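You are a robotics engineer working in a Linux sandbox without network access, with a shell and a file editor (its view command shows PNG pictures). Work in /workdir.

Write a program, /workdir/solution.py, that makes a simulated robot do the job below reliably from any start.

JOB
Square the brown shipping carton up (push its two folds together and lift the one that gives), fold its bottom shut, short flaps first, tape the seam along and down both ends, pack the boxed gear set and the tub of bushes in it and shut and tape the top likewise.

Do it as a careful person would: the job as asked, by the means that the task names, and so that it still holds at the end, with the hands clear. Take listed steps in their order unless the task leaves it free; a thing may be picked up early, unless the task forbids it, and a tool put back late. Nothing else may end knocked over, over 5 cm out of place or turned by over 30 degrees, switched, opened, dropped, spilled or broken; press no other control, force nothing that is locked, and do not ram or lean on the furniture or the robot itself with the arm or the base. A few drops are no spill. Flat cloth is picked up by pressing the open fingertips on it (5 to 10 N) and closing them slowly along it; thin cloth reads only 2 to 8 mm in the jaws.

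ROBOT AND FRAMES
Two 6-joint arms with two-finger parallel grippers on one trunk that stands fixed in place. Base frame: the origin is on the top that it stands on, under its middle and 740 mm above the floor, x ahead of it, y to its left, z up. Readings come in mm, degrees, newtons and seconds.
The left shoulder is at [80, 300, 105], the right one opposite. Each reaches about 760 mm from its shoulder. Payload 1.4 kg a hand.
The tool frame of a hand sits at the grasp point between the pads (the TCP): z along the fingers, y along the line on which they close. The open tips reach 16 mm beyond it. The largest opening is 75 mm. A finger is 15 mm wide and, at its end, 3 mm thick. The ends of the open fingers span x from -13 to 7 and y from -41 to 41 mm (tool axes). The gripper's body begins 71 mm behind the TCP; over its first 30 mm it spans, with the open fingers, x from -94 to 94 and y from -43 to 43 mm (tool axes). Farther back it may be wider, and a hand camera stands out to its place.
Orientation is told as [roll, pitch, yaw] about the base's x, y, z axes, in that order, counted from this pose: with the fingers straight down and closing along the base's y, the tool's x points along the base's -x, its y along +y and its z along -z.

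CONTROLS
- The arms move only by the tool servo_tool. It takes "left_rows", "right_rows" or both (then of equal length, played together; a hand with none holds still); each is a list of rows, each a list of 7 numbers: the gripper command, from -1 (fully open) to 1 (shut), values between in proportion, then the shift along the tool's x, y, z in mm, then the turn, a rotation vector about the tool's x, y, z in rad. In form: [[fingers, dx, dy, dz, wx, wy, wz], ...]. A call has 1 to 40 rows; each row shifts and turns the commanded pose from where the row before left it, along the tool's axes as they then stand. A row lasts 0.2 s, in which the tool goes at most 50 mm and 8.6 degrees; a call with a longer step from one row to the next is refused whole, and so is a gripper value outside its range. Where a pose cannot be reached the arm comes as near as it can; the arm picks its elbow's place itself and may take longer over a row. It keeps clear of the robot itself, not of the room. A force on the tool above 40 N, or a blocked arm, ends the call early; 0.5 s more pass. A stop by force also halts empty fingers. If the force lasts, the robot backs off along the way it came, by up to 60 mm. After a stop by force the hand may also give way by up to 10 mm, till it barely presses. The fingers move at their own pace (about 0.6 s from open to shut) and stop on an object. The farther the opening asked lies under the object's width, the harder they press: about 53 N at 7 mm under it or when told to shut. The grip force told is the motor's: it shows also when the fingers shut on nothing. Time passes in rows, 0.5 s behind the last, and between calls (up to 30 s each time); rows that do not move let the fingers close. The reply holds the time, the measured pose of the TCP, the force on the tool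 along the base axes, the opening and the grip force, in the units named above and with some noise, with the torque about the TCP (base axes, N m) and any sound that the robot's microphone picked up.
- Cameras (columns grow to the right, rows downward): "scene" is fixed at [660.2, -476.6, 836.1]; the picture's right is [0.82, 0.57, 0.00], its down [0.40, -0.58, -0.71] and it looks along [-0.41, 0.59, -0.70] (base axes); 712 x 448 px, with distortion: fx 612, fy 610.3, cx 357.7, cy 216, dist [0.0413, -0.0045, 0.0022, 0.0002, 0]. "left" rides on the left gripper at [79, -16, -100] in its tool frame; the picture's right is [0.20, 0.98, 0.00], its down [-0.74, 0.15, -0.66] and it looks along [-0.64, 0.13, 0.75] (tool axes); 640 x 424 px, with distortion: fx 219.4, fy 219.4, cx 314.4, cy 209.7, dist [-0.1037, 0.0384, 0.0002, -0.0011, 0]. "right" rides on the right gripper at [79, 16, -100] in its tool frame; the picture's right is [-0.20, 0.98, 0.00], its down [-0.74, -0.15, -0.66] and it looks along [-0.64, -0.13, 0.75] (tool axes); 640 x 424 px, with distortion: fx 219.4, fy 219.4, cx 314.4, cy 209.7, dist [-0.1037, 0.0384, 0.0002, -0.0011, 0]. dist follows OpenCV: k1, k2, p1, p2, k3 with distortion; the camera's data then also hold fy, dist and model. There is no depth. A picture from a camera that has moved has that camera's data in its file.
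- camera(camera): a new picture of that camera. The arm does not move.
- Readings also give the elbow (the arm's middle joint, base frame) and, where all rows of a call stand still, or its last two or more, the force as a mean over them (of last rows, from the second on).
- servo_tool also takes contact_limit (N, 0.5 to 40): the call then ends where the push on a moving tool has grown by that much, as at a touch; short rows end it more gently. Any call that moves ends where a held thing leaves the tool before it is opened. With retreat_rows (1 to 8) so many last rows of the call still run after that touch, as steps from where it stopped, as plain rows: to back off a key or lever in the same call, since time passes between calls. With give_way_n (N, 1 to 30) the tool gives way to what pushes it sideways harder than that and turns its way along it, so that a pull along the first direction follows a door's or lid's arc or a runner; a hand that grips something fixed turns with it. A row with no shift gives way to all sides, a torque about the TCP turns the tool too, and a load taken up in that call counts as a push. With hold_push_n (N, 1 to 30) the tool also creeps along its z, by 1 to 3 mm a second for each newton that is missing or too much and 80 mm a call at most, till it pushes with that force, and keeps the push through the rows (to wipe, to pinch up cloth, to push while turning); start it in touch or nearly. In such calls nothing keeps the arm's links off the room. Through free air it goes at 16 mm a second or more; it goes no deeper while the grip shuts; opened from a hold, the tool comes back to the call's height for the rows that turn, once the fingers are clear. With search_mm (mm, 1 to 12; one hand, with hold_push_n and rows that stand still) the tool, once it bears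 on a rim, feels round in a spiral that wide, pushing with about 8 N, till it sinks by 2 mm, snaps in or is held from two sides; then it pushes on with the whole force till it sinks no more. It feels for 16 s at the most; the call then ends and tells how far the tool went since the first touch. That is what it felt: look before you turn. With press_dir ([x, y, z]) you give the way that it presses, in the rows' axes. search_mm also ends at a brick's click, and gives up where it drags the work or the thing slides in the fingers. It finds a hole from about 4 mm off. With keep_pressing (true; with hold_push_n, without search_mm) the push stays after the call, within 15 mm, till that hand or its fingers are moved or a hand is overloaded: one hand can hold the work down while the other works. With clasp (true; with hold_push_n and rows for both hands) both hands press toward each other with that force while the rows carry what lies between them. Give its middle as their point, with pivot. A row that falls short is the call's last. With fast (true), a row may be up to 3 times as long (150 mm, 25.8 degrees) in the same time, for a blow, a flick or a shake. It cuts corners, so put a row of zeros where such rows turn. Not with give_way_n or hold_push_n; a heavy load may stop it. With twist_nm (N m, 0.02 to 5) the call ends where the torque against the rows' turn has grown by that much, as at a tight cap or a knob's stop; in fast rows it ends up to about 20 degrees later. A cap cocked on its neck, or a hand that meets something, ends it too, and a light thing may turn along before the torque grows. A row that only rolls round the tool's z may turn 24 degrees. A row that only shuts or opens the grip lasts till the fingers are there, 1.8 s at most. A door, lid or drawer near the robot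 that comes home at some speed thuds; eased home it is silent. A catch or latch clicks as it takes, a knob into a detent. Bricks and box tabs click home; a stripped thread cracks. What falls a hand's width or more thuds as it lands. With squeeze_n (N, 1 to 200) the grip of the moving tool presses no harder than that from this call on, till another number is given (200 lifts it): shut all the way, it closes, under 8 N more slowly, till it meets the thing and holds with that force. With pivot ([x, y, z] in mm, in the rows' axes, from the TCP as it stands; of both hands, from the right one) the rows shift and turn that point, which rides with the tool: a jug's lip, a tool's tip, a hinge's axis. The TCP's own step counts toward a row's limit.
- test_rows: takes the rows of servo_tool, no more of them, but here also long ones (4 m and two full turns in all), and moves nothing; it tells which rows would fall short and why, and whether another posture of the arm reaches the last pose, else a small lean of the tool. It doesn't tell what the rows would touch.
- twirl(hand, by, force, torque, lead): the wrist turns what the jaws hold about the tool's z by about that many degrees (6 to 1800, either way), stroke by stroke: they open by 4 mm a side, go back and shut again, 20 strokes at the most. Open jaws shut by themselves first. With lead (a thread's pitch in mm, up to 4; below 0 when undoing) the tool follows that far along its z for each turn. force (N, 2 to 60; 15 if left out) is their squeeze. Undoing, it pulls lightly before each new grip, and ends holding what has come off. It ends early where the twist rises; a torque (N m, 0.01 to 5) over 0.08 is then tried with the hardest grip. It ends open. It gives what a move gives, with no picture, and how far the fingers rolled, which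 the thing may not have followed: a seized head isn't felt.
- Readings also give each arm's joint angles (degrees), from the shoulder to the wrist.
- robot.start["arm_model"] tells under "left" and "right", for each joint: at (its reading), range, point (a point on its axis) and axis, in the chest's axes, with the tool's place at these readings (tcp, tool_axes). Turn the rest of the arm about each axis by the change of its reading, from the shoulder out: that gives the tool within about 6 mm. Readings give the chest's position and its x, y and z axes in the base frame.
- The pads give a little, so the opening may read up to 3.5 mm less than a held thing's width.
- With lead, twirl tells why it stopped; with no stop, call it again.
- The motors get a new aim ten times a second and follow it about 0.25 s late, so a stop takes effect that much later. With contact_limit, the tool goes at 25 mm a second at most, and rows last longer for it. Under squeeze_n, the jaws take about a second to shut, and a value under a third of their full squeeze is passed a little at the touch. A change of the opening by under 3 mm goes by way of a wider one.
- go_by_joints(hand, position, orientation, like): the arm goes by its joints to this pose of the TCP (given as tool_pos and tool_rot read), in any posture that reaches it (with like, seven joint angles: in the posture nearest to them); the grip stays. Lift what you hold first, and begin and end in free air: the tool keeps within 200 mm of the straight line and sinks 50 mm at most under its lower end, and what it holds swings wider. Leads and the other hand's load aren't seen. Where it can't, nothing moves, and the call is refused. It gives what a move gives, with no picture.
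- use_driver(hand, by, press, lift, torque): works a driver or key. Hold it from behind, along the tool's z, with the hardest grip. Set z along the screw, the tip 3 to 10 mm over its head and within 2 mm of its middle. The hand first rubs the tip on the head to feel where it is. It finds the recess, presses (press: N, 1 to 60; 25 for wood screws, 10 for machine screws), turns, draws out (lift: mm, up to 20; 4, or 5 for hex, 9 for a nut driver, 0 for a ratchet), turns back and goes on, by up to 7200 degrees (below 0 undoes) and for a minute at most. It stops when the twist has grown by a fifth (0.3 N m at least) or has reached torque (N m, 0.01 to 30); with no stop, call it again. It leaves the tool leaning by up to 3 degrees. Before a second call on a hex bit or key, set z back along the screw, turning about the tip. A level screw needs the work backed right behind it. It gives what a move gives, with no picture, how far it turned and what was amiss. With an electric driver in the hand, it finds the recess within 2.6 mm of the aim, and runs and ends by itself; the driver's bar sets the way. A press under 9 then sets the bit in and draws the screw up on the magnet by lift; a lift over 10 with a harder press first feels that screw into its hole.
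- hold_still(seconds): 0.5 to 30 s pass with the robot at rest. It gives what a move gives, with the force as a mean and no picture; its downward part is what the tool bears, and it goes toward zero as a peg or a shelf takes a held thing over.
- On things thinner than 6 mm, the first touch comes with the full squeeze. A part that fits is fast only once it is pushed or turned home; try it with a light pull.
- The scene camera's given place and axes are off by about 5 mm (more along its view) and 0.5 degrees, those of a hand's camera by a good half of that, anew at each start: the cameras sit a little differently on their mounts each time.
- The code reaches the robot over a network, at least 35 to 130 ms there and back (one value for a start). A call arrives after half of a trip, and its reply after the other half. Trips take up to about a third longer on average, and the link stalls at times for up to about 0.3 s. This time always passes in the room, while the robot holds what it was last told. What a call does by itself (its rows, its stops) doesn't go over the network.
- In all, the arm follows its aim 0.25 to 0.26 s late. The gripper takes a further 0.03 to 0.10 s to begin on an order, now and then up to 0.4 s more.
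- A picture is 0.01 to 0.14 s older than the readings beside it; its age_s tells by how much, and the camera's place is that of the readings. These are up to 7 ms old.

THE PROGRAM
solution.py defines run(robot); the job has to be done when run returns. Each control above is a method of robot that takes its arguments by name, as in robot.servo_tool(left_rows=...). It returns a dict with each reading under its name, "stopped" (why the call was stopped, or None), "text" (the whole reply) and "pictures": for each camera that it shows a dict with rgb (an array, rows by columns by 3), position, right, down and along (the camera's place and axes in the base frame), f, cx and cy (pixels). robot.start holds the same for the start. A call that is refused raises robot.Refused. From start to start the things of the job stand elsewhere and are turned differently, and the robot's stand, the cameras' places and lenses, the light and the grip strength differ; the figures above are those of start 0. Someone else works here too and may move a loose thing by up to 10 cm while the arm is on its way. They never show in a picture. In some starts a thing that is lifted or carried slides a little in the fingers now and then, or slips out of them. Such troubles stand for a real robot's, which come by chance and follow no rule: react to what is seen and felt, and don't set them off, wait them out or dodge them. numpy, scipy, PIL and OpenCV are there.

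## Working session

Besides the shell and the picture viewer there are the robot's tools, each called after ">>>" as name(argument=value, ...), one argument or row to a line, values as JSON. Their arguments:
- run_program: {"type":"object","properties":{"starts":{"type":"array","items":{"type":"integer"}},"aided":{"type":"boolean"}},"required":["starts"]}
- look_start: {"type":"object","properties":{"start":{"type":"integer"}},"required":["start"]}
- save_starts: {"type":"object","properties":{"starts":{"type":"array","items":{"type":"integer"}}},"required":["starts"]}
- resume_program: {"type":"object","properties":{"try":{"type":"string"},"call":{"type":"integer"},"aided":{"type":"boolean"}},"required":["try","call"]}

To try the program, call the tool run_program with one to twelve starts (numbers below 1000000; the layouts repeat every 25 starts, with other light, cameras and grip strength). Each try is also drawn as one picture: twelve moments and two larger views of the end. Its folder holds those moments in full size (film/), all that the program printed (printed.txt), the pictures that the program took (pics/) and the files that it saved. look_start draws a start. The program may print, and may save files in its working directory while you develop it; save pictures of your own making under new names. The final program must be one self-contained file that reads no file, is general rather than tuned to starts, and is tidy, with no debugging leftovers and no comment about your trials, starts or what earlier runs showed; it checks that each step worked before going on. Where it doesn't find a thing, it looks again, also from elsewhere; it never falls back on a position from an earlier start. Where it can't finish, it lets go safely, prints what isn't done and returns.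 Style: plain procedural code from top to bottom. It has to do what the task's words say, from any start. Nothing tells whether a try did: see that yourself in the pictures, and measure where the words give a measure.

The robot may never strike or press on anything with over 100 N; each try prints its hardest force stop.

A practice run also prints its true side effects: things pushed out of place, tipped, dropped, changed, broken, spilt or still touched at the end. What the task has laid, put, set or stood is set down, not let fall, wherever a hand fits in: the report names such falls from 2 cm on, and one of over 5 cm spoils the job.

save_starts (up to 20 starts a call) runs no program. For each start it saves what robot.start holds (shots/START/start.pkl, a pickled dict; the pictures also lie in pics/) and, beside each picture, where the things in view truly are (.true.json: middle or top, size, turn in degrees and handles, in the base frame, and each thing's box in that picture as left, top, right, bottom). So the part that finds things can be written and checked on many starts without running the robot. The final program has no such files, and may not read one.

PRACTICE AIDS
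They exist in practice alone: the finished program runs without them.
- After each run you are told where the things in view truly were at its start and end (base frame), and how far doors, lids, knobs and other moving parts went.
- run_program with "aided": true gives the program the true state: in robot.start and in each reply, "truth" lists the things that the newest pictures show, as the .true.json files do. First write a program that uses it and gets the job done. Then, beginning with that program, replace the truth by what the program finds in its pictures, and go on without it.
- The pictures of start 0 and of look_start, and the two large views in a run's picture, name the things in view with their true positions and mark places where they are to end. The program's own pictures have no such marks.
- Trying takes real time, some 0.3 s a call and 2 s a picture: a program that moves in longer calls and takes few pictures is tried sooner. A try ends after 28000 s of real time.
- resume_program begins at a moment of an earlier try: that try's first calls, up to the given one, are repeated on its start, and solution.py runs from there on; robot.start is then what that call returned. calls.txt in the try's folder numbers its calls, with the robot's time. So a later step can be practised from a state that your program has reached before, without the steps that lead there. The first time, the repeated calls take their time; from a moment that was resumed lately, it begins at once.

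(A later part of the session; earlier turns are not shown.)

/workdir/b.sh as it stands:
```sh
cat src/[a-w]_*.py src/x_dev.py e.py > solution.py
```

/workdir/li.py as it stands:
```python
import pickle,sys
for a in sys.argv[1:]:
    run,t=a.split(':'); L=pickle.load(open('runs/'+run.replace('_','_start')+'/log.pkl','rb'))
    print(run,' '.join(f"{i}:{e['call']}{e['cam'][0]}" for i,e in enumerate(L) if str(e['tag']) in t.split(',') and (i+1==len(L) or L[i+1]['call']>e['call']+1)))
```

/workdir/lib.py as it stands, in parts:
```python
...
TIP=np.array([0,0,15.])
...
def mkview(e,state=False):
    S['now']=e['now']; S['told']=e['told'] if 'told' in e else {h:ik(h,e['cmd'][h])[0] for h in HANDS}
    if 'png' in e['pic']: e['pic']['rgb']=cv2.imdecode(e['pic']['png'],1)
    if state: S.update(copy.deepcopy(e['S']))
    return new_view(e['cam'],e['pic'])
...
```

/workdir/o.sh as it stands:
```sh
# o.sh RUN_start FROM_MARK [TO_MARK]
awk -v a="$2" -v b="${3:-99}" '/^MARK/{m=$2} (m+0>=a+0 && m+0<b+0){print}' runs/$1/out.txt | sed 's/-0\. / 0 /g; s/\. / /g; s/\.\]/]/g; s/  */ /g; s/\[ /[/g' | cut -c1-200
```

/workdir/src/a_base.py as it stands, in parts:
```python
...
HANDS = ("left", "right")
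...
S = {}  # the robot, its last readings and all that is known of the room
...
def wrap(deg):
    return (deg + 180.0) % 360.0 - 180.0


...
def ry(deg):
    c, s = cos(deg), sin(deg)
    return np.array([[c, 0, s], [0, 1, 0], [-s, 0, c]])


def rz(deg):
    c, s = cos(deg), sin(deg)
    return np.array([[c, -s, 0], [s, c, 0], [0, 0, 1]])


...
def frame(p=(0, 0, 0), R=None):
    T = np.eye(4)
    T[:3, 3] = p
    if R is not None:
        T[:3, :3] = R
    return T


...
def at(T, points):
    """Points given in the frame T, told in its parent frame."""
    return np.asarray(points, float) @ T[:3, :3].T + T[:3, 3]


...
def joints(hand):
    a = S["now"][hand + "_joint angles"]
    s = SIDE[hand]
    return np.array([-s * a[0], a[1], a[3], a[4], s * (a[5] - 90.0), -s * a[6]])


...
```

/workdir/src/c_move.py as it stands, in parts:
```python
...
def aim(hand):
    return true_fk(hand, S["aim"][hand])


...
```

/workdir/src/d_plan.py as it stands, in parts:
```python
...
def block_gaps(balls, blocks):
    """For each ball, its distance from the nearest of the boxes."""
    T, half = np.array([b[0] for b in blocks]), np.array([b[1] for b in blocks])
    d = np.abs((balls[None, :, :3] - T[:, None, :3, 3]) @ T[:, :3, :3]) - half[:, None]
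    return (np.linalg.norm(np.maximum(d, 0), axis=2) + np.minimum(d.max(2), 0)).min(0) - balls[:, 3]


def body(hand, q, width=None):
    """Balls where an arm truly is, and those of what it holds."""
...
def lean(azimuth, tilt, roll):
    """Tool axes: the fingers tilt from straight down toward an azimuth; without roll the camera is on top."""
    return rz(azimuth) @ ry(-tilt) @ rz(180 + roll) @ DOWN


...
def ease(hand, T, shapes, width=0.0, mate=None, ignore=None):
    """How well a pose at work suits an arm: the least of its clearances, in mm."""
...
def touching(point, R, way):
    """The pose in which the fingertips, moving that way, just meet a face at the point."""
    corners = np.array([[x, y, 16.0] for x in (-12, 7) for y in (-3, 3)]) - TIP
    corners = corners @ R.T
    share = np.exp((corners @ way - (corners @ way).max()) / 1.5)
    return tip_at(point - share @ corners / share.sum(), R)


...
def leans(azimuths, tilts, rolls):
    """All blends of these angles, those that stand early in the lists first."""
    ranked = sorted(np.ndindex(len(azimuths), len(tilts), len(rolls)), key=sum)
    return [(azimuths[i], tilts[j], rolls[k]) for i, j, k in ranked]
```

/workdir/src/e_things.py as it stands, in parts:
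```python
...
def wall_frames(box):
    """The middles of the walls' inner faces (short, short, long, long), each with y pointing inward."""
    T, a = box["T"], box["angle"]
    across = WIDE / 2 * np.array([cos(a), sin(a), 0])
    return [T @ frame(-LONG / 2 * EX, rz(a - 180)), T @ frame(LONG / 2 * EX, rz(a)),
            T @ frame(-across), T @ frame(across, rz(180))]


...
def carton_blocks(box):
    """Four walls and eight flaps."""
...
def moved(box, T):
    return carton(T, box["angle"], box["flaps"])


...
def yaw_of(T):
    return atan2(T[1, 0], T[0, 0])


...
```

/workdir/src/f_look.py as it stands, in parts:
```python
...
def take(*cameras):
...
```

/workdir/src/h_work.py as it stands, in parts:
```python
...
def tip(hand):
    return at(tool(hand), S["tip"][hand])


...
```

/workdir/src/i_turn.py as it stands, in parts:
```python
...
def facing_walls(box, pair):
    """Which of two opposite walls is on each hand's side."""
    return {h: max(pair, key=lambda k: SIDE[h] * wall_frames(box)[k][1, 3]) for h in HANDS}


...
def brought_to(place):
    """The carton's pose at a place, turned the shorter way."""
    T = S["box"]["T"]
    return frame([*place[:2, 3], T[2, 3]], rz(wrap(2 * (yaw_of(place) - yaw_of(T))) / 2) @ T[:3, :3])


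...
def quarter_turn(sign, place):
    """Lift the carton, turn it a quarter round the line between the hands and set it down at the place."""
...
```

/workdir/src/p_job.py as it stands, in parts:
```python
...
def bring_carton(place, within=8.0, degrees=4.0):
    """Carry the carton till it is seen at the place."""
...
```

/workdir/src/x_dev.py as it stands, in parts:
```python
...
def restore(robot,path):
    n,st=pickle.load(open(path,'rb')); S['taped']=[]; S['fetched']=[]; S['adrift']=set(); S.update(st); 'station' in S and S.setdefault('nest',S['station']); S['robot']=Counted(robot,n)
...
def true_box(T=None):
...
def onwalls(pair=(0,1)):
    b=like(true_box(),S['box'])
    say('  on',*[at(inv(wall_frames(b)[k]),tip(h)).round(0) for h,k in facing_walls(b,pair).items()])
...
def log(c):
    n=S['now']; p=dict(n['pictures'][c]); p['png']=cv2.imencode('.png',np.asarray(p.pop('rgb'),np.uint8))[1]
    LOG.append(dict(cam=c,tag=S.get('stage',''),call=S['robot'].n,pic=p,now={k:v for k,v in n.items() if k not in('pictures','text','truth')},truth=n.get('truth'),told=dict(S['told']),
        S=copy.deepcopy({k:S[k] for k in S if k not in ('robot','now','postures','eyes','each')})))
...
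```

>>> resume_program(
  try="089_start47",
  call=255,
  aided=true,
)

```text
start 47: the program ran to its end; ended at 528 s after 37 calls; force stops 0; side effects: none; picture: runs/090_start47/film.png
truly, at the start (base frame, mm): brown shipping carton middle [149.0, -34.0, 2.0], turned -113.0 degrees; boxed gear set middle [222.0, 213.0, 18.0], turned 153.0 degrees; brown shipping carton inside top [111.0, -17.0, 79.0], turned -113.0 degrees; tub of bushes middle [8.0, 124.0, 19.0], turned 116.0 degrees; red tape gun middle [290.0, -381.0, 29.0], turned -2.0 degrees; carton leaflet middle [441.0, 65.0, 133.0], turned -87.0 degrees; brown shipping carton back top flap middle [170.0, -206.0, 11.0], turned to 0.0 degrees (shut 90.0, open 0.0); brown shipping carton front top flap middle [229.0, -68.0, 2.0], turned to 0.0 degrees (shut 90.0, open 0.0); brown shipping carton left top flap middle [237.0, -39.0, 8.0], turned to 0.0 degrees (shut 90.0, open 0.0); brown shipping carton back wall middle [90.0, -172.0, 11.0], turned to 178.0 degrees (shut 90.0, open 0.0); brown shipping carton left wall middle [161.0, -6.0, 8.0], turned to 2.0 degrees (shut 90.0, open 0.0); brown shipping carton right wall middle [78.0, -199.0, 4.0], turned to 2.0 degrees (shut 90.0, open 0.0); brown shipping carton left bottom flap middle [85.0, 26.0, 8.0], turned to 0.0 degrees (shut 90.0, open 0.0); blue motor lead middle [149.0, 620.0, 3.0]; brown shipping carton front bottom flap middle [70.0, 0.0, 2.0], turned to 0.0 degrees (shut 90.0, open 0.0); blue plug middle [25.0, 594.0, 7.0], turned 90.0 degrees
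truly, at the end (base frame, mm): brown shipping carton middle [129.0, 76.0, 124.0], turned -93.0 degrees; boxed gear set middle [389.0, 354.0, 18.0], turned -152.0 degrees; brown shipping carton inside top [205.0, 72.0, 166.0], turned -93.0 degrees; tub of bushes middle [350.0, 455.0, 19.0], turned -108.0 degrees; brown shipping carton left wall middle [211.0, 179.0, 124.0], turned to 90.1 degrees (shut 90.0, open 0.0); brown shipping carton right wall middle [200.0, -34.0, 124.0], turned to 90.1 degrees (shut 90.0, open 0.0); brown shipping carton right top flap middle [200.0, -34.0, 42.0], turned to 0.3 degrees (shut 90.0, open 0.0); brown shipping carton left bottom flap middle [211.0, 180.0, 206.0], turned to -1.0 degrees (shut 90.0, open 0.0); brown shipping carton left top flap middle [211.0, 178.0, 42.0], turned to 1.2 degrees (shut 90.0, open 0.0); brown shipping carton right bottom flap middle [200.0, -35.0, 206.0], turned to -1.2 degrees (shut 90.0, open 0.0); brown shipping carton back wall middle [282.0, 69.0, 124.0], turned to 89.9 degrees (shut 90.0, open 0.0); brown shipping carton front bottom flap middle [129.0, 76.0, 210.0], turned to 1.0 degrees (shut 90.0, open 0.0); brown shipping carton front top flap middle [129.0, 76.0, 38.0], turned to 1.1 degrees (shut 90.0, open 0.0); brown shipping carton back top flap middle [283.0, 69.0, 38.0], turned to -0.7 degrees (shut 90.0, open 0.0); brown shipping carton back bottom flap middle [282.0, 69.0, 210.0], turned to 0.3 degrees (shut 90.0, open 0.0); carton leaflet middle [441.0, 65.0, 133.0], turned -87.0 degrees
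truly, parts that move: brown shipping carton back top flap turns from 90 (shut) to 0 (open) degrees: 0 at the start, -0.7 to 0.1 on the way, -0.7 at the end; brown shipping carton front top flap turns from 90 (shut) to 0 (open) degrees: 0 at the start, 0 to 1.1 on the way, 1.1 at the end; brown shipping carton left top flap turns from 90 (shut) to 0 (open) degrees: 0 at the start, 0 to 2.4 on the way, 1.2 at the end; brown shipping carton back wall turns from 90 (shut) to 0 (open) degrees: 178 at the start, 45 to 178 on the way, 89.9 at the end; brown shipping carton left wall turns from 90 (shut) to 0 (open) degrees: 2 at the start, 2 to 135 on the way, 90.1 at the end; brown shipping carton right wall turns from 90 (shut) to 0 (open) degrees: 2 at the start, 2 to 135 on the way, 90.1 at the end; brown shipping carton left bottom flap turns from 90 (shut) to 0 (open) degrees: 0 at the start, -1.7 to 0 on the way, -1 at the end; brown shipping carton front bottom flap turns from 90 (shut) to 0 (open) degrees: 0 at the start, 0 to 2.5 on the way, 1 at the end
```

```bash
cd /workdir && sh o.sh 090_start47 0 | cut -c1-130
```

```text
easiest left 33 [-90 42 -60]
easiest right 30 [90 57 60]
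slack 2.5
 on [22 -10 -1] [-17 -4 -2]
 on [21 -9 2] [-16 -3 -2]
 T [205 74 81] rpy [90 -1 -93] a 93.7 [-1 -2 1 0 1 0 1 -0]
 V 0.8 [200 77 79] yaw -89 a 93 [0 0 1 0 2 1 0 0] | err [-4 4 0] 1.5 0.4 [1 2 0 0 1 0 -1 0]
easiest left 13 [-70 57 -60]
slack 8.1
 on [4 -9 3] [-6 -3 -1]
 273 515.0 l aim [202 187 92] d [0.9 -1.3 -1.4] push [-3.5 0 3 ] 0.0 
 273 515.0 r aim [208 -35 87] d [0.1 -1.6 -1.9] push [0.3 8.1 -0.9] 52.1 
 T [206 71 92] rpy [90 1 -90] a 90.5 [-1 -2 1 0 1 0 1 -0]
 on [4 -9 2] [-5 -4 -2]
 275 516.5 l aim [203 187 119] d [1.1 -1.1 -0.3] push [-2.9 -0.5 2.7] 0.0 
 275 516.5 r aim [206 -36 112] d [1.8 -0.6 0.9] push [-0.6 8.6 -1.3] 52.1 
 T [207 72 121] rpy [77 1 -89] a 88.0 [-1 -1 1 0 1 0 1 -0]
 on [5 -9 0] [-5 -3 -1]
 277 517.9 l aim [203 187 139] d [1.8 -0.7 -1.5] push [-3.5 0 3.1] 0.0 
 277 517.9 r aim [203 -36 132] d [2.8 -0.7 0.8] push [-0.9 8.4 -1.2] 52.1 
 T [207 72 141] rpy [64 1 -89] a 87.4 [-1 -1 1 0 1 0 1 -0]
 on [6 -9 -2] [-6 -4 -1]
 279 519.3 l aim [204 187 153] d [1.9 -0.4 -1 ] push [-3 -1.3 2.4] 0.0 
 279 519.3 r aim [201 -36 146] d [1 -0.8 -2.5] push [-1 6.3 1.2] 52.1 
 T [206 72 154] rpy [50 2 -90] a 88.1 [-1 0 1 0 1 0 1 -0]
 on [6 -9 -4] [-8 -4 -1]
 281 520.6 l aim [204 186 159] d [1.7 -0.5 -1.9] push [-3.2 -0.7 2.8] 0.0 
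 281 520.6 r aim [198 -36 152] d [-0.1 -1 -3.1] push [-0.6 5.7 1.6] 52.1 
 T [205 72 159] rpy [37 2 -90] a 87.6 [-1 0 1 0 1 0 1 -0]
 on [5 -8 -5] [-9 -5 -1]
 283 522.0 l aim [204 186 157] d [3.1 0.4 0.7] push [-2.4 -2.9 1.7] 0.0 
 283 522.0 r aim [195 -36 151] d [-0.7 -0.6 -2.6] push [-0.2 5 1.8] 52.1 
 T [205 73 159] rpy [23 3 -91] a 87.6 [-1 0 1 0 1 0 1 0]
 on [4 -9 -7] [-9 -5 -1]
 285 523.4 l aim [204 186 146] d [3.1 -0.3 -1.3] push [-3.8 -1.4 2.3] 0.0 
 285 523.4 r aim [193 -36 143] d [-1.4 -1.5 -3.6] push [0.4 5.7 1.4] 52.1 
 T [205 72 148] rpy [9 3 -92] a 87.4 [-1 1 1 0 1 0 1 0]
 on [4 -9 -8] [-10 -6 -2]
 287 524.7 l aim [204 186 129] d [2.1 -0.6 -1.5] push [-3.4 -2.5 1.7] 0.0 
 287 524.7 r aim [192 -36 127] d [0.2 -1.8 -0.8] push [0.3 7.4 0.7] 52.1 
 T [206 72 132] rpy [1 2 -92] a 86.3 [-1 1 1 0 1 0 1 0]
 on [3 -8 -9] [-10 -6 -1]
 289 526.1 l aim [204 186 116] d [3.8 0.3 -0.5] push [-3.4 -3.7 1.1] 0.0 
 289 526.1 r aim [192 -36 114] d [-0.8 -1.8 7.8] push [0 9.6 -1.4] 51.9 
 T [205 73 124] rpy [0 0 -93] a 89.9 [-1 -1 1 0 1 0 1 -1]
 on [3 -9 -9] [-9 -6 -2]
 on [3 -9 -9] [-9 -6 -2]
 T [205 73 124] rpy [0 0 -93] a 89.9 [-1 -1 1 0 1 0 1 -1]
 on [3 -9 -9] [-9 -6 -2]
 T [205 72 124] rpy [0 0 -93] a 90.1 [-1 -1 1 0 1 0 1 -1]
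 on [10 -26 -9] [-10 -23 -10]
real 69 cpu 3 MB 154
```

```bash
cd /workdir && cat > e.py <<'E'
def trial(robot):
    restore(robot,'/workdir/runs/089_start47/state_3.pkl')
    bring_carton(S['stand'],22,5)
    S['split']=3; S['cams']=['scene']
    S['each']=lambda:None
    global tell, easiest
    t0=tell
    def tell(tag=''): t0(); onwalls()
    easiest=lambda *a,**k:(-60,53,-80)
    axis=S['box']['T'][:3,2]
    quarter_turn(-np.sign(axis[0]),S['stand'])
    S['split']=0
    take('scene'); tell()
E
sh b.sh
```

```text
(no output)
```

>>> resume_program(
  try="089_start47",
  call=255,
  aided=true,
)

```text
start 47: the program ran to its end; ended at 528 s after 37 calls; force stops 0; side effects: none; picture: runs/091_start47/film.png
truly, at the start (base frame, mm): brown shipping carton middle [149.0, -34.0, 2.0], turned -113.0 degrees; boxed gear set middle [222.0, 213.0, 18.0], turned 153.0 degrees; brown shipping carton inside top [111.0, -17.0, 79.0], turned -113.0 degrees; tub of bushes middle [8.0, 124.0, 19.0], turned 116.0 degrees; red tape gun middle [290.0, -381.0, 29.0], turned -2.0 degrees; carton leaflet middle [441.0, 65.0, 133.0], turned -87.0 degrees; brown shipping carton back top flap middle [170.0, -206.0, 11.0], turned to 0.0 degrees (shut 90.0, open 0.0); brown shipping carton front top flap middle [229.0, -68.0, 2.0], turned to 0.0 degrees (shut 90.0, open 0.0); brown shipping carton left top flap middle [237.0, -39.0, 8.0], turned to 0.0 degrees (shut 90.0, open 0.0); brown shipping carton back wall middle [90.0, -172.0, 11.0], turned to 178.0 degrees (shut 90.0, open 0.0); brown shipping carton left wall middle [161.0, -6.0, 8.0], turned to 2.0 degrees (shut 90.0, open 0.0); brown shipping carton right wall middle [78.0, -199.0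, 4.0], turned to 2.0 degrees (shut 90.0, open 0.0); brown shipping carton left bottom flap middle [85.0, 26.0, 8.0], turned to 0.0 degrees (shut 90.0, open 0.0); blue motor lead middle [149.0, 620.0, 3.0]; brown shipping carton front bottom flap middle [70.0, 0.0, 2.0], turned to 0.0 degrees (shut 90.0, open 0.0); blue plug middle [25.0, 594.0, 7.0], turned 90.0 degrees
truly, at the end (base frame, mm): brown shipping carton middle [92.0, 78.0, 124.0], turned -68.0 degrees; boxed gear set middle [389.0, 354.0, 18.0], turned -152.0 degrees; brown shipping carton inside top [164.0, 107.0, 166.0], turned -68.0 degrees; tub of bushes middle [350.0, 455.0, 19.0], turned -108.0 degrees; brown shipping carton right wall middle [208.0, -24.0, 124.0], turned to 65.3 degrees (shut 90.0, open 0.0); brown shipping carton left wall middle [130.0, 174.0, 124.0], turned to 65.3 degrees (shut 90.0, open 0.0); brown shipping carton right top flap middle [208.0, -24.0, 42.0], turned to 0.3 degrees (shut 90.0, open 0.0); brown shipping carton right bottom flap middle [208.0, -25.0, 206.0], turned to -1.2 degrees (shut 90.0, open 0.0); brown shipping carton left bottom flap middle [130.0, 175.0, 206.0], turned to -1.0 degrees (shut 90.0, open 0.0); brown shipping carton left top flap middle [130.0, 173.0, 42.0], turned to 1.3 degrees (shut 90.0, open 0.0); brown shipping carton back wall middle [246.0, 72.0, 124.0], turned to 114.7 degrees (shut 90.0, open 0.0); brown shipping carton back bottom flap middle [245.0, 72.0, 210.0], turned to 0.3 degrees (shut 90.0, open 0.0); brown shipping carton back top flap middle [246.0, 72.0, 38.0], turned to 0.0 degrees (shut 90.0, open 0.0); brown shipping carton front bottom flap middle [93.0, 78.0, 210.0], turned to 1.0 degrees (shut 90.0, open 0.0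); brown shipping carton front top flap middle [93.0, 78.0, 38.0], turned to 1.4 degrees (shut 90.0, open 0.0); carton leaflet middle [441.0, 65.0, 133.0], turned -87.0 degrees
truly, parts that move: brown shipping carton back top flap turns from 90 (shut) to 0 (open) degrees: 0 at the start, 0 to 0 on the way, 0 at the end; brown shipping carton front top flap turns from 90 (shut) to 0 (open) degrees: 0 at the start, 0 to 1.5 on the way, 1.4 at the end; brown shipping carton left top flap turns from 90 (shut) to 0 (open) degrees: 0 at the start, 0 to 1.3 on the way, 1.3 at the end; brown shipping carton back wall turns from 90 (shut) to 0 (open) degrees: 178 at the start, 87.1 to 178 on the way, 114.7 at the end; brown shipping carton left wall turns from 90 (shut) to 0 (open) degrees: 2 at the start, 2 to 92.9 on the way, 65.3 at the end; brown shipping carton right wall turns from 90 (shut) to 0 (open) degrees: 2 at the start, 2 to 92.9 on the way, 65.3 at the end; brown shipping carton left bottom flap turns from 90 (shut) to 0 (open) degrees: 0 at the start, -1 to 0 on the way, -1 at the end; brown shipping carton front bottom flap turns from 90 (shut) to 0 (open) degrees: 0 at the start, 0 to 1 on the way, 1 at the end
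```

```bash
cd /workdir && sh o.sh 091_start47 0 | cut -c1-60 | tail -24 | paste - -
```

```text
 T [205 73 88] rpy [90 -1 -90] a 87.7 [-1 -2 1 0 1 0 1 -0]	 on [-3 -10 1] [-5 -3 -3]
 T [206 74 119] rpy [78 -3 -89] a 82.3 [-1 -1 1 0 1 0 1 -0]	 on [-2 -10 -1] [-5 -3 -2]
 T [205 74 138] rpy [65 -3 -88] a 82.2 [-1 -1 1 0 1 0 1 -0]	 on [-2 -10 -2] [-6 -4 -2]
 T [204 74 151] rpy [51 -1 -88] a 83.3 [-1 0 1 0 1 0 1 -0]	 on [-2 -9 -3] [-7 -4 -2]
 T [203 73 157] rpy [37 0 -88] a 83.0 [-1 0 1 0 1 0 1 -0]	 on [-2 -9 -4] [-8 -5 -3]
 T [188 77 151] rpy [26 -4 -79] a 70.0 [-1 -1 1 0 1 0 1 -0]	 on [-36 -9 -5] [-8 -8 -3]
 T [177 78 144] rpy [15 -3 -74] a 65.5 [-1 -1 1 0 1 0 1 -0]	 on [-51 -9 -6] [-8 -8 -1]
 T [171 77 133] rpy [8 0 -72] a 64.1 [-1 -1 1 0 1 0 1 -0]	 on [-58 -9 -9] [-7 -8 -1]
 T [169 76 124] rpy [0 0 -68] a 63.3 [-1 -1 1 0 1 0 2 0]	 on [-67 -9 -5] [-12 -9 -3]
 on [-67 -9 -5] [-12 -9 -3]	 T [169 76 124] rpy [0 0 -68] a 63.3 [-1 -1 1 0 1 0 2 0]
 on [-67 -9 -5] [-12 -9 -3]	 T [169 75 124] rpy [0 0 -68] a 65.3 [-1 -1 1 0 1 0 1 0]
 on [-73 -35 -10] [-17 -31 -7]	real 49 cpu 3 MB 155
```

```bash
cd /workdir && cat src/d_plan.py; cat r.py | head -40; cat lib.py | head -30
```

```text
# ---------------------------------------------------------------- keeping clear

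POLE = drum(np.eye(4), 26, 0, 900, 4) + drum(np.eye(4), 45, 0, 90, 4) + [block(np.eye(4), [-70, -70, 600], [70, 70, 1200])]
HAND_BALLS = 2 * len(FINGER_BALLS) + len(PALM_BALLS)
FOREARM, UPPER_ARM, FIXED = -13, -9, -5  # where these parts begin among an arm's balls
RANDOM = np.random.default_rng(0)


def ball_gap(a, b):
    return (np.linalg.norm(a[:, None, :3] - b[None, :, :3], axis=2) - a[:, None, 3] - b[None, :, 3]).min()


def block_gaps(balls, blocks):
    """For each ball, its distance from the nearest of the boxes."""
    T, half = np.array([b[0] for b in blocks]), np.array([b[1] for b in blocks])
    d = np.abs((balls[None, :, :3] - T[:, None, :3, 3]) @ T[:, :3, :3]) - half[:, None]
    return (np.linalg.norm(np.maximum(d, 0), axis=2) + np.minimum(d.max(2), 0)).min(0) - balls[:, 3]


def body(hand, q, width=None):
    """Balls where an arm truly is, and those of what it holds."""
    errors = S["errors"][hand]
    q, base = q + errors[0], stand(hand, errors)
    balls = arm_balls(hand, q, max(S["jaws"][hand], opening(hand)) if width is None else width)
    balls[:, :3] = at(base, balls[:, :3])
    held = S["held"][hand].copy()
    if len(held):
        held[:, :3] = at(base @ fk(hand, q), held[:, :3])
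    return balls, held


def own_gap(balls):
    """How far a hand keeps from its own arm."""
    return min(ball_gap(balls[:HAND_BALLS + 2], balls[UPPER_ARM:]), ball_gap(balls[HAND_BALLS - 2:HAND_BALLS], balls[FOREARM:UPPER_ARM]))


def room(hand, ignore=(), other=None, width=None):
    """A function that tells how many mm an arm at given joint angles keeps from everything."""
    blocks = POLE + [b for name, thing in S["things"].items() if name not in ignore for b in thing]
    mate = np.vstack(body(OTHER[hand], S["aim"][OTHER[hand]] if other is None else other))
    skip = 8 if "table" in ignore else 0

    def gap(q):
        balls, held = body(hand, q, width)
        moving = np.vstack([balls[:FIXED], held])
        low = balls[skip:FIXED] if skip else moving
        return min(block_gaps(moving, blocks).min(), (low[:, 2] - low[:, 3]).min(), own_gap(balls),
                   ball_gap(held, balls[FOREARM:]) if len(held) else 1e3,
                   1e3 if "arm" in ignore else ball_gap(moving, mate))

    return gap


def route(hand, start, goal, gap, margin):
    """Joint angles to pass on a free way from start to goal."""
    ends = [(q, gap(q)) for q in (start, goal)]

    def free(a, b):
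        t, span = 0.0, np.abs(b - a) @ [8.0, 8.0, 8.0, 5.0, 4.0, 3.0] + 1e-6
        while t < 1:
            q = a + t * (b - a)
            need = min([margin] + [g - 3 + 0.5 * np.abs(q - end).max() for end, g in ends])
            spare = gap(q) - need
            if spare < 0 or np.abs(ik(hand, fk(hand, q))[0] - q).max() > 1:
                return False
            t += max(spare, 15.0) / span
        return True

    if free(start, goal):
        return [start, goal]
    low = np.array([min(start[0], goal[0]) - 35, -55, 50, -60, -65, -112])
    high = np.array([max(start[0], goal[0]) + 35, 45, 155, 84, 65, 112])
    trees = [[(start, -1)], [(goal, -1)]]
    for k in range(1500):
        tree, facing = trees[k % 2], trees[1 - k % 2]
        target = np.clip(RANDOM.uniform(low, high), Q_MIN + 4, Q_MAX - 4)
        i = int(np.argmin([np.linalg.norm(q - target) for q, _ in tree]))
        new = tree[i][0] + (target - tree[i][0]) * min(1.0, RANDOM.uniform(10, 50) / np.linalg.norm(target - tree[i][0]))
        if not free(new, tree[i][0]):
            continue
        tree.append((new, i))
        j = int(np.argmin([np.linalg.norm(q - new) for q, _ in facing]))
        if free(new, facing[j][0]):
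            halves = []
            for nodes, n in ((tree, len(tree) - 1), (facing, j)):
                halves.append([])
                while n >= 0:
                    halves[-1].append(nodes[n][0])
                    n = nodes[n][1]
            way = halves[k % 2][::-1] + halves[1 - k % 2]
            for _ in range(25):
                a, b = np.sort(RANDOM.uniform(0, len(way) - 1, 2))
                qa, qb = (way[int(t)] + t % 1 * (way[int(t) + 1] - way[int(t)]) for t in (a, b))
                if int(a) < int(b) and free(qa, qb):
                    way = way[:int(a) + 1] + [qa, qb] + way[int(b) + 1:]
            return way
    raise NoWay("the %s arm finds no free way" % hand)


def travel(hand, goal, ignore=(), margin=22.0, pace=1.0):
    """Take a hand through free air to a pose or to joint angles."""
    if np.ndim(goal) == 2:
        goal, spare = true_ik(hand, goal)
        if spare < -3:
            raise NoWay("a pose is out of the %s arm's reach" % hand)
    if hand in S["adrift"] or np.abs(joints(hand) - S["aim"][hand]).max() > 3.5:
        say('ANCHOR', hand, joints(hand) - S["aim"][hand])  #D
        anchor(hand)
    way = route(hand, S["aim"][hand], goal, room(hand, ignore), margin)
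    fine = np.vstack([np.linspace(a, b, int(np.abs(b - a).max() / 3) + 2) for a, b in zip(way, way[1:])])
    poses = [fk(hand, q) for q in fine]
    costs = np.array([apart(a, b) for a, b in zip(poses, poses[1:])]) / [36.0, 7.0]
    rows = np.r_[0, np.cumsum(np.maximum(costs.max(1), np.abs(np.diff(fine, axis=0)).max(1) / 7.0) + 1e-9)] / pace
    steps = np.r_[0.45, np.ones(int(rows[-1])), 0.45, 0.15]
    marks = np.cumsum(steps) / steps.sum() * rows[-1]
    S["trim"][hand], S["push"][hand] = np.zeros(6), np.zeros(6)
    follow({hand: np.column_stack([np.interp(marks, rows, column) for column in fine.T])})


def lean(azimuth, tilt, roll):
    """Tool axes: the fingers tilt from straight down toward an azimuth; without roll the camera is on top."""
    return rz(azimuth) @ ry(-tilt) @ rz(180 + roll) @ DOWN


def tip_at(point, R):
    return frame(point, R) @ frame(-TIP)


def ease(hand, T, shapes, width=0.0, mate=None, ignore=None):
    """How well a pose at work suits an arm: the least of its clearances, in mm."""
    q, spare = true_ik(hand, T)
    balls, _ = body(hand, q, width)
    others = POLE + [b for name, thing in S["things"].items() if name not in ("carton", ignore) for b in thing]
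    gaps = [2.0 * spare - 8, block_gaps(balls[:FIXED], others).min(), (balls[8:FIXED, 2] - balls[8:FIXED, 3]).min() + 8,
            min(own_gap(balls), ball_gap(balls[:FIXED], balls[FIXED:] * [1, -1, 1, 1])) - 4]
    if shapes:
        gaps.append(block_gaps(balls[10:FIXED], shapes).min() + 8)
    if mate is not None:
        gaps.append(ball_gap(balls[:FIXED], mate) + 4)
    return np.array(gaps)


def touching(point, R, way):
    """The pose in which the fingertips, moving that way, just meet a face at the point."""
    corners = np.array([[x, y, 16.0] for x in (-12, 7) for y in (-3, 3)]) - TIP
    corners = corners @ R.T
    share = np.exp((corners @ way - (corners @ way).max()) / 1.5)
    return tip_at(point - share @ corners / share.sum(), R)


def easiest(hand, choices, path, shapes, width=0.0, mates=None, enough=20.0, least=-1e3):
    """The first choice whose path(choice) suits the arm well among the shapes at each pose, or else the best."""
    best = (-np.inf, None)
    for choice in choices:
        poses = path(choice)
        score = min(2.0 * ik(hand, T)[1] for T in poses)
        for T, near, mate in zip(poses, shapes, mates or [None] * len(poses)):
            if score > best[0]:
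                score = min(score, ease(hand, T, near, width, mate).min())
        if score > best[0]:
            best = (score, choice)
        if score > enough:
            break
    say('easiest', hand, round(best[0]), np.array(best[1]))  #D
    if best[0] < least:
        raise NoWay("the %s hand has no room" % hand)
    return best[1]


def leans(azimuths, tilts, rolls):
    """All blends of these angles, those that stand early in the lists first."""
    ranked = sorted(np.ndindex(len(azimuths), len(tilts), len(rolls)), key=sum)
    return [(azimuths[i], tilts[j], rolls[k]) for i, j, k in ranked]
def sub(path,a,b,n=1):
    path='/workdir/src/'+path if '/' not in path else path
    import glob; path=glob.glob(path+'*')[0]
    s=open(path).read(); assert s.count(a)>=1,('missing',path,a); assert n==0 or s.count(a)==n,('count',s.count(a),a)
    open(path,'w').write(s.replace(a,b))
def redef(path,name,text):
    import glob,re; path=glob.glob('/workdir/src/'+path+'*')[0]; s=open(path).read()
    i=s.index('\ndef '+name+'(')+1; m=re.search(r'\n\n\n(?=\S)',s[i:]); j=i+m.start()+1 if m else len(s)
    open(path,'w').write(s[:i]+text.strip('\n')+'\n'+s[j:] if text.strip() else s[:i]+s[j+2:])
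def add(path,text):
    import glob; path=glob.glob('/workdir/src/'+path+'*')[0]; s=open(path).read()
    open(path,'w').write(s.rstrip('\n')+'\n\n\n'+text.strip('\n')+'\n')
import glob,pickle,numpy as np
for f in sorted(glob.glob('/workdir/src/[a-w]_*.py')): exec(open(f).read())
np.set_printoptions(suppress=True,precision=1,linewidth=200)
class Fake:
    Refused=KeyError
    def go_by_joints(s,**k): return s.start
    def __init__(s,k): s.start=pickle.load(open(f'/workdir/shots/{k}/start.pkl','rb'))
TIP=np.array([0,0,15.])
def chk(h,T,w=0,ign=('arm','table')):
    q,sp=ik(h,T); return q.round(0),round(sp),round(room(h,ign,width=w)(q))
begin(Fake(9))
import itertools
def search(h,pts,boxes,azs,tilts,rolls,width=0,top=6,daz=None):
    out=[]
    shapes=[carton_blocks(b) if isinstance(b,dict) else b for b in boxes]
    daz=daz if daz is not None else [0]*len(pts)
    for az,t,r in itertools.product(azs,tilts,rolls):
        worst=None
        for p,sh,d in zip(pts,shapes,daz):
            T=tip_at(p,lean(az+d,t,r))
            if ik(h,T)[1]<0: worst=None;break
            e=ease(h,T,sh,width); worst=e if worst is None else np.minimum(worst,e)
        if worst is not None: out.append((round(worst.min()),az,t,r,worst.round(0)))
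    out.sort(key=lambda o:-o[0])
    for o in out[:top]: print('  ',h,*o)

def say(*a): print(*a)
import copy
def mkview(e,state=False):
    S['now']=e['now']; S['told']=e['told'] if 'told' in e else {h:ik(h,e['cmd'][h])[0] for h in HANDS}
```

```bash
cd /workdir && grep -n "PALM_BALLS\|FINGER_BALLS" -A3 src/a_base.py | head -40; cat > t48.py <<'E'
from lib import *
import lib,sys
def load(run,k,i=None):
    n,st=pickle.load(open(f'runs/{run}/state_{k}.pkl','rb')); S.update(st)
def turn_boxes(box,sign,place):
    T = box["T"]; skew = wrap(2 * (yaw_of(T) - 90)) / 2
    def raised(t, gap):
        R = rz((1 - t) * skew) @ ry(90 * sign * t) @ rz(-skew) @ T[:3, :3]
        low = min(B[2, 3] - np.abs(B[2, :3]) @ half for B, half in carton_blocks(moved(box, frame(R=R))))
        return frame([*(T + t * (place - T))[:2, 3], gap - low], R)
    way = [raised(0, g) for g in (4, 10)] + [raised(t, 16) for t in np.linspace(0, 1, 21)] + [raised(1, g) for g in (10, 5, 0, -3)]
    return [box]+[moved(box,T) for T in way]
for run in ['089_start47','089_start31','089_start32']:
    load(run,3)
    L=pickle.load(open(f'runs/{run}/log.pkl','rb'))
    bs=[e['S']['box'] for e in L if e['tag']==3]
    box=moved(S['box'],brought_to(S['stand']))
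    boxes=turn_boxes(box,-np.sign(box['T'][0,2]),S['stand']); k=facing_walls(box,(0,1))['left']
    print(run,S['stand'][:2,3])
    res=[]
    for c in leans(-np.array([90, 80, 70, 105, 60, 50, 120]), (57, 62),np.array([-60, -80, -45, -25, 0, 135, -135, 90])):
        E=np.array([ease('left',touching(at(wall_frames(b)[k],[0,-4,0]),lean(*c),wall_frames(b)[k][:3,1]),carton_blocks(b)) for b in boxes])
        res.append((round(E.min()),[int(x) for x in c],E.min(0).round(0),E[[0,5,11,16,22,27]].min(0)[-1].round(0)))
    for r in sorted(res,key=lambda r:-r[0])[:7]: print('  ',*r)
    for r in res:
        if r[1] in ([-60,57,-60],[-60,57,-80],[-70,57,-60]): print('  *',*r)
E
python3 t48.py
```

```text
089_start47 [200.  76.]
   23 [-60, 57, -80] [ 26. 114.  87.  23.  31.] 32.0
   17 [-60, 57, -60] [ 19. 115.  70.  17.  27.] 28.0
   14 [-60, 62, -60] [ 17. 111.  60.  14.  35.] 37.0
   13 [-70, 57, -60] [ 13. 102.  70.  30.  42.] 42.0
   13 [-60, 62, -80] [ 24. 111.  78.  13.  38.] 38.0
   11 [-70, 57, -80] [ 18. 100.  87.  11.  44.] 44.0
   11 [-70, 62, -60] [11. 94. 60. 20. 50.] 50.0
  * 13 [-70, 57, -60] [ 13. 102.  70.  30.  42.] 42.0
  * 17 [-60, 57, -60] [ 19. 115.  70.  17.  27.] 28.0
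  * 23 [-60, 57, -80] [ 26. 114.  87.  23.  31.] 32.0
089_start31 [225.  76.]
   29 [-60, 57, -80] [32. 85. 89. 38. 29.] 29.0
   28 [-60, 62, -80] [28. 81. 80. 28. 36.] 36.0
   26 [-70, 57, -80] [26. 74. 88. 27. 43.] 43.0
   25 [-60, 57, -60] [27. 85. 72. 41. 25.] 30.0
   23 [-70, 57, -60] [23. 72. 70. 48. 40.] 42.0
   23 [-60, 62, -60] [23. 81. 61. 38. 33.] 37.0
   23 [-60, 57, -45] [23. 87. 62. 33. 27.] 28.0
  * 23 [-70, 57, -60] [23. 72. 70. 48. 40.] 42.0
  * 25 [-60, 57, -60] [27. 85. 72. 41. 25.] 30.0
  * 29 [-60, 57, -80] [32. 85. 89. 38. 29.] 29.0
089_start32 [235.  76.]
   32 [-60, 57, -80] [ 32. 108.  83.  43.  32.] 32.0
   27 [-60, 57, -60] [ 27. 108.  66.  49.  28.] 28.0
   27 [-60, 62, -80] [ 27. 111.  74.  34.  35.] 35.0
   24 [-70, 57, -80] [ 24. 124.  83.  32.  41.] 41.0
   24 [-70, 62, -80] [ 25. 105.  74.  24.  43.] 43.0
   23 [-70, 62, -60] [23. 89. 57. 43. 48.] 48.0
   23 [-60, 62, -60] [23. 98. 56. 45. 38.] 38.0
  * 22 [-70, 57, -60] [ 22. 107.  66.  53.  40.] 40.0
  * 27 [-60, 57, -60] [ 27. 108.  66.  49.  28.] 28.0
  * 32 [-60, 57, -80] [ 32. 108.  83.  43.  32.] 32.0
```

```bash
cd /workdir && grep -n "PALM_BALLS\|FINGER_BALLS" -A4 src/[ab]*.py | cut -c1-220 | head -50; cat q.py; python3 li.py 091_47 | head -5
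```

```text
src/b_see.py:4:FINGER_BALLS = np.array([[0, 1.5, 12, 4], [-3, 3, 0, 7], [-2, 6, -15, 9], [-16, 5, -13, 8], [-2, 10, -32, 12],
src/b_see.py-5-                         [-24, 9, -30, 11], [-2, 13, -50, 14], [-26, 13, -50, 14], [-50, 13, -54, 13],
src/b_see.py-6-                         [-76, 13, -62, 13]])
src/b_see.py:7:PALM_BALLS = np.array([[-22, 22, -82, 24], [-22, -22, -82, 24], [-66, 22, -84, 26], [-66, -22, -84, 26],
src/b_see.py-8-                       [-44, 0, -112, 32], [-44, 0, -150, 31], [-44, 0, -180, 31], [-82, 0, -112, 21],
src/b_see.py-9-                       [10, -7, -115, 9], [35, -10, -115, 9], [58, -13, -112, 9], [82, -16, -108, 19]], float)
src/b_see.py-10-
src/b_see.py-11-
--
src/b_see.py:14:    finger = FINGER_BALLS + [0, opening / 2, 0, 0]
src/b_see.py-15-    both = np.stack([finger, finger * [1, -1, 1, 1]], 1).reshape(-1, 4)
src/b_see.py:16:    balls = np.vstack([both, PALM_BALLS * [1, SIDE[hand], 1, 1]])
src/b_see.py-17-    return np.column_stack([at(T, balls[:, :3]), balls[:, 3]])
src/b_see.py-18-
src/b_see.py-19-
src/b_see.py-20-def arm_balls(hand, q, opening):
# crops round the carton: q.py cols radius size RUN:i,j,k ...
from lib import *
import sys
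ims=[];labs=[]
for a in sys.argv[4:]:
    run,I=a.split(':'); L=pickle.load(open('runs/'+run.replace('_','_start')+'/log.pkl','rb'))
    for i in eval('['+I+']'):
        v=mkview(L[i],True); ims.append(crop(v,v['rgb'],S['box']['T'][:3,3]+[0,0,20],float(sys.argv[2]),int(sys.argv[3]))[0]); labs.append(f"{run} {i%len(L)} c{L[i]['call']}")
sheet(ims,int(sys.argv[1]),labels=labs)Traceback (most recent call last):
  File "/workdir/li.py", line 3, in <module>
    run,t=a.split(':'); L=pickle.load(open('runs/'+run.replace('_','_start')+'/log.pkl','rb'))
    ^^^^^
ValueError: not enough values to unpack (expected 2, got 1)
```

```bash
cd /workdir && python3 q.py 3 260 480 091_47:-8,-7,-6,-5,-4,-3
```

```text
(no output)
```

View /workdir/v/a.png

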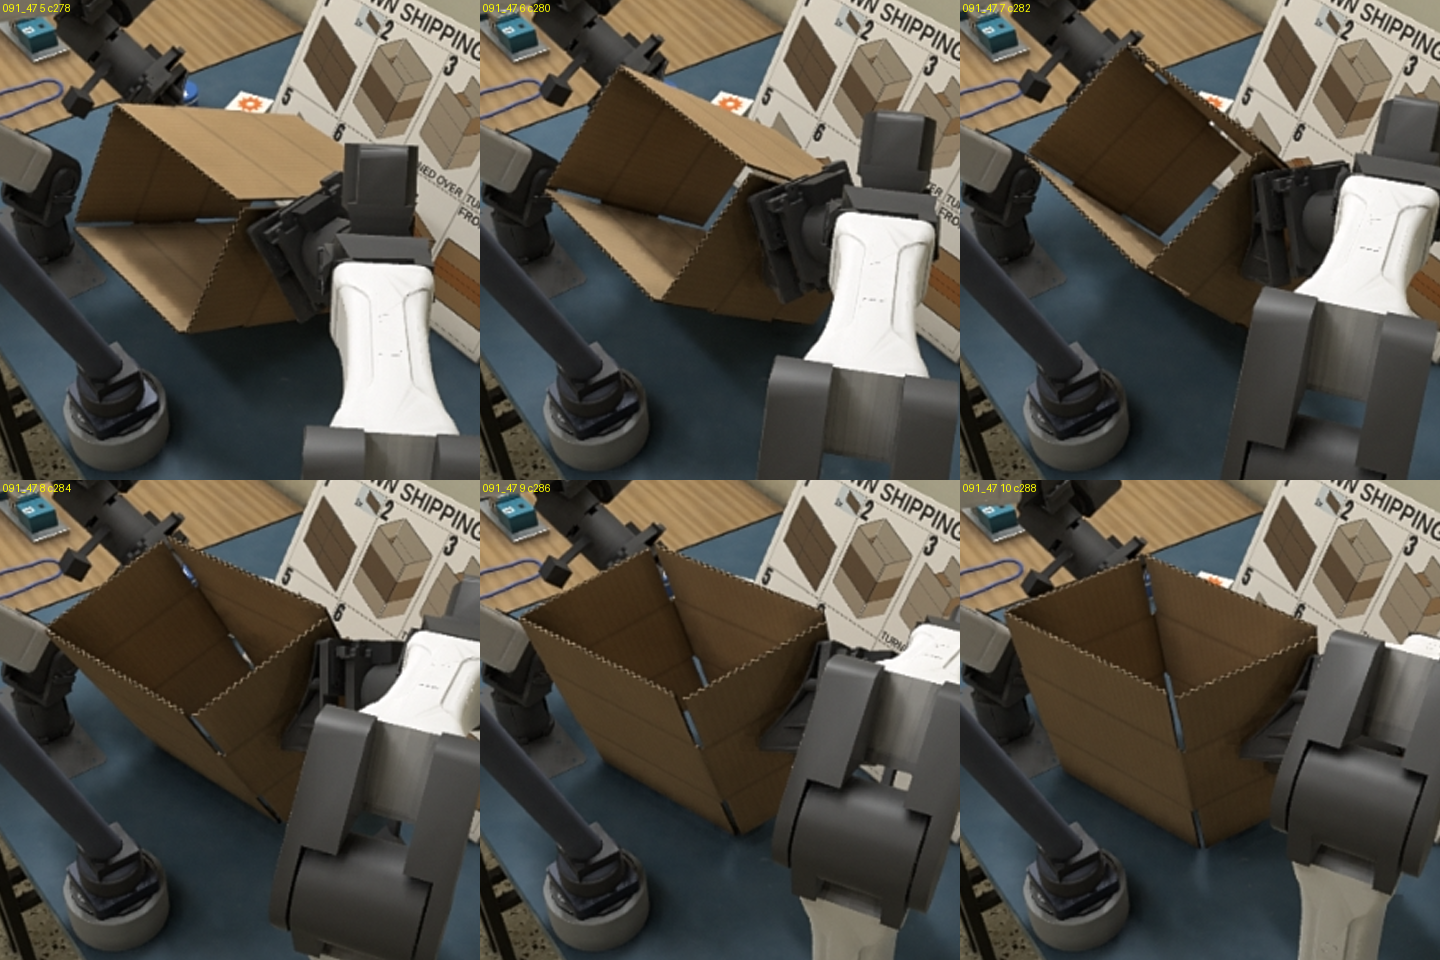

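```bash
cd /workdir && sed -n 30,80p lib.py | cut -c1-200; cat > t49.py <<'E'
from lib import *
exec(open('src/x_dev.py').read().split('WALLS=')[1].join(['WALLS=','']).split('def tell')[0])
for run in ('091_start47','090_start47'):
  L=pickle.load(open(f'runs/{run}/log.pkl','rb'))
  for e in L[-10:]:
    v=mkview(e,True)
    b=true_box({t['name'].replace('brown shipping carton','c'):t for t in e['truth']}); B=carton_blocks(b)
    s=''
    for h in HANDS:
        balls,_=body(h,joints(h)); g=block_gaps(balls,B); i=np.argsort(g)[:6]
        s+=f" {h[0]} {[(int(k),int(g[k])) for k in i]} d{(tip(h)-at(aim(h),TIP)).round(0)} q{(joints(h)-S['aim'][h]).round(1)}" if h=='left' else f" d{(tip(h)-at(aim(h),TIP)).round(0)}"
    pts=np.vstack([at(T,np.array([[x,y,z] for x in(-1,1) for y in (-1,1) for z in(-1,1)])*hf) for T,hf in B])
    print(e['call'],s,'low',pts[:,2].min().round(0),'x',pts[:,0].min().round(0),pts[:,0].max().round(0),'leaf',block_gaps(np.c_[pts,0*pts[:,0]],S['things']['leaflet']).min().round(0))
E
python3 t49.py
```

```text
    S['now']=e['now']; S['told']=e['told'] if 'told' in e else {h:ik(h,e['cmd'][h])[0] for h in HANDS}
    if 'png' in e['pic']: e['pic']['rgb']=cv2.imdecode(e['pic']['png'],1)
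    if state: S.update(copy.deepcopy(e['S']))
    return new_view(e['cam'],e['pic'])
def draw(v,blocks,col=(0,255,0),im=None):
    im=v['rgb'].copy() if im is None else im
    for u in project(v,contours(v,blocks,True)[0]): cv2.circle(im,tuple(u.round().astype(int)),1,col,-1)
    return im
from tools import sheet
import time
PAL={'table':(40,90,120),'card':(200,150,90),'white':(255,255,255),'red':(255,0,0),'orange':(255,140,0),'blue':(0,0,255)}
def classes(v):
    P=np.array([likeness(v,k) for k in PAL]); return (np.array(list(PAL.values()))[P.argmax(0)]*P.max(0)[...,None]).astype(np.uint8)
def crop(v,im,p,r,size=240):
    u=project(v,np.array(p,float)); k=size/2/(r*v['f']/np.linalg.norm(v['T'][:3,3]-p))
    return cv2.warpAffine(im,np.array([[k,0,size/2-k*u[0]],[0,k,size/2-k*u[1]]]),(size,size),flags=cv2.INTER_CUBIC),lambda P:(project(v,P)-u)*k+size/2
def cropdraw(v,p,r,blocks,size=240,more=None):
    im,f=crop(v,v['rgb'],p,r,size)
    for B,col in ((more,(255,0,255)),(blocks,(0,255,0))):
        if B is not None:
            for u in f(contours(v,B,True)[0]): cv2.circle(im,tuple(u.round().astype(int)),1,col,-1)
    return im
WALLS=['left','right','front','back']
def true_box_of(es,guess):
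    T={}
    for e in es: T.update({t['name'].replace('brown shipping carton','c'):t for t in e['truth']})
    names=[f'c {w} wall' for w in WALLS]+[f'c {w} {e} flap' for e in ('bottom','top') for w in WALLS]; names[2]='c'
    a=2.; f=np.zeros(8)
    for n in names[:2]:
        if n in T: a=T[n]['now']
    if names[3] in T: a=180-T[names[3]]['now']
    for k in range(8): f[k]=T[names[4+k]]['now'] if names[4+k] in T else (90 if guess['flaps'][k]>60 else 0)
    B=carton_blocks(carton(np.eye(4),a,f)); I=[i for i,n in enumerate(names) if n in T]
    P=np.array([B[i][0][:3,3] for i in I]); Q=np.array([T[names[i]]['centre'] for i in I])
    R=Rotation.align_vectors(Q-Q.mean(0),P-P.mean(0))[0].as_matrix()
    b=carton(frame(Q.mean(0)-R@P.mean(0),R),a,f)
    return min([b,spun(b)],key=lambda c:apart(c['T'],guess['T'])[1])
def groups(run):
    L=pickle.load(open(f'runs/{run}/log.pkl','rb')); G=[]
    for i,e in enumerate(L):
        e['i']=i
        if G and e['call']==G[-1][-1]['call']+1 and e['cam']!='scene': G[-1].append(e)
        else: G.append([e])
    return G
def err(b,t): return f"{(b['T']-t['T'])[:3,3].round(0)} {apart(b['T'],t['T'])[1]:.1f} a{b['angle']-t['angle']:.1f} {(b['flaps']-t['flaps']).round(0).astype(int)}"
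274  l [(47, 0), (1, 3), (0, 4), (3, 9), (2, 12), (5, 16)] d[-1. -1. -4.] q[-1.  -0.4  0.7 -1.2  0.7 -0.9] d[ 1. -1. -2.] low 7.0 x 81.0 328.0 leaf 10.0
276  l [(47, 2), (1, 3), (0, 4), (3, 10), (2, 12), (5, 17)] d[ 0.  1. -5.] q[-0.9 -0.3  0.4 -1.1  1.2 -0.8] d[5. 2. 7.] low 12.0 x 68.0 345.0 leaf 28.0
278  l [(1, 3), (0, 4), (3, 10), (2, 12), (5, 17), (4, 21)] d[-0.  1. -6.] q[-0.9 -0.5  0.8 -1.1  1.2 -0.9] d[6. 1. 4.] low 10.0 x 57.0 354.0 leaf 54.0
280  l [(1, 2), (0, 3), (3, 9), (2, 11), (5, 16), (4, 21)] d[-1.  0. -5.] q[-1.  -0.6  0.7 -1.   1.1 -1.1] d[ 5.  0. -0.] low 12.0 x 56.0 353.0 leaf 53.0
282  l [(1, 2), (0, 3), (3, 9), (2, 11), (5, 16), (4, 20)] d[-1.  0. -5.] q[-0.8 -0.7  0.7 -0.9  1.1 -0.9] d[ 5. -0. -2.] low 12.0 x 63.0 345.0 leaf 48.0
284  l [(1, 3), (0, 4), (3, 10), (2, 11), (31, 14), (5, 16)] d[-3. -3. -2.] q[-1.4 -0.6  0.6 -0.3  0.6 -1.7] d[6. 3. 0.] low 1.0 x 44.0 332.0 leaf 53.0
286  l [(47, 2), (1, 3), (0, 4), (3, 10), (2, 11), (31, 12)] d[-6. -6. -0.] q[-1.4 -0.3  0.7  0.5 -0.5 -1.8] d[5. 6. 2.] low 1.0 x 42.0 313.0 leaf 55.0
288  l [(47, -11), (1, 3), (0, 4), (3, 10), (2, 12), (31, 12)] d[-8. -9.  1.] q[-1.9 -0.7  0.8  0.6 -0.8 -2.2] d[3. 6. 3.] low 1.0 x 46.0 297.0 leaf 56.0
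290  l [(47, -3), (1, 3), (0, 4), (3, 10), (2, 12), (31, 14)] d[-8. -9.  1.] q[-1.8 -0.8  1.   0.7 -1.2 -2.3] d[4. 7. 7.] low 1.0 x 50.0 288.0 leaf 62.0
292  l [(47, -1), (1, 29), (0, 31), (3, 36), (31, 37), (2, 38)] d[ 0. -2. -4.] q[-1.  -0.6  0.9 -1.7  0.3 -2. ] d[-3.  3.  3.] low 1.0 x 51.0 287.0 leaf 62.0
274  l [(47, 1), (1, 3), (0, 3), (3, 10), (2, 12), (5, 19)] d[ 1. -1. -1.] q[-0.6 -0.2  0.6 -1.3 -0.5 -1. ] d[ 0. -2. -2.] low 11.0 x 82.0 329.0 leaf 13.0
276  l [(1, 3), (0, 3), (3, 11), (2, 12), (47, 13), (5, 20)] d[ 1. -1. -0.] q[-0.6 -0.   0.2 -0.8 -0.5 -0.9] d[ 2. -1.  1.] low 16.0 x 68.0 345.0 leaf 32.0
278  l [(1, 2), (0, 3), (3, 10), (2, 12), (5, 20), (4, 22)] d[ 2. -1. -2.] q[-0.6  0.   0.4 -1.3 -0.5 -0.9] d[ 3. -1.  1.] low 15.0 x 61.0 353.0 leaf 55.0
280  l [(1, 2), (0, 3), (3, 10), (2, 12), (5, 20), (4, 22)] d[ 2. -0. -1.] q[-0.4 -0.1  0.3 -1.1 -0.5 -0.8] d[ 1. -1. -3.] low 11.0 x 62.0 351.0 leaf 51.0
282  l [(1, 2), (0, 3), (3, 10), (2, 11), (5, 19), (4, 22)] d[ 2. -0. -2.] q[-0.4  0.1  0.5 -1.2 -0.5 -0.7] d[-0. -1. -3.] low 10.0 x 69.0 343.0 leaf 45.0
284  l [(1, 2), (0, 3), (3, 10), (2, 11), (5, 19), (4, 21)] d[3. 0. 1.] q[-0.3 -0.1 -0.1 -1.  -0.4 -0.4] d[-1. -1. -3.] low 10.0 x 83.0 329.0 leaf 43.0
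286  l [(1, 2), (0, 3), (3, 10), (2, 11), (5, 19), (4, 21)] d[ 3. -0. -1.] q[-0.5 -0.5  0.7 -1.9 -0.4 -1.4] d[-1. -2. -4.] low 9.0 x 105.0 307.0 leaf 45.0
288  l [(1, 2), (0, 2), (3, 10), (2, 11), (5, 18), (4, 20)] d[ 2. -1. -1.] q[-0.4 -0.8  0.8 -1.8 -0.4 -1.4] d[ 0. -2. -1.] low 4.0 x 123.0 289.0 leaf 48.0
290  l [(1, 2), (0, 3), (3, 10), (2, 11), (5, 18), (4, 21)] d[ 4.  0. -0.] q[-0.3 -0.9  0.5 -2.  -0.4 -1.3] d[-1. -2.  8.] low 1.0 x 121.0 290.0 leaf 44.0
292  l [(1, 21), (0, 21), (3, 28), (2, 30), (5, 37), (47, 37)] d[-1. -2. -2.] q[-0.5 -0.3  0.6 -0.7 -0.1 -0.5] d[-3.  1.  0.] low 1.0 x 121.0 290.0 leaf 44.0
```

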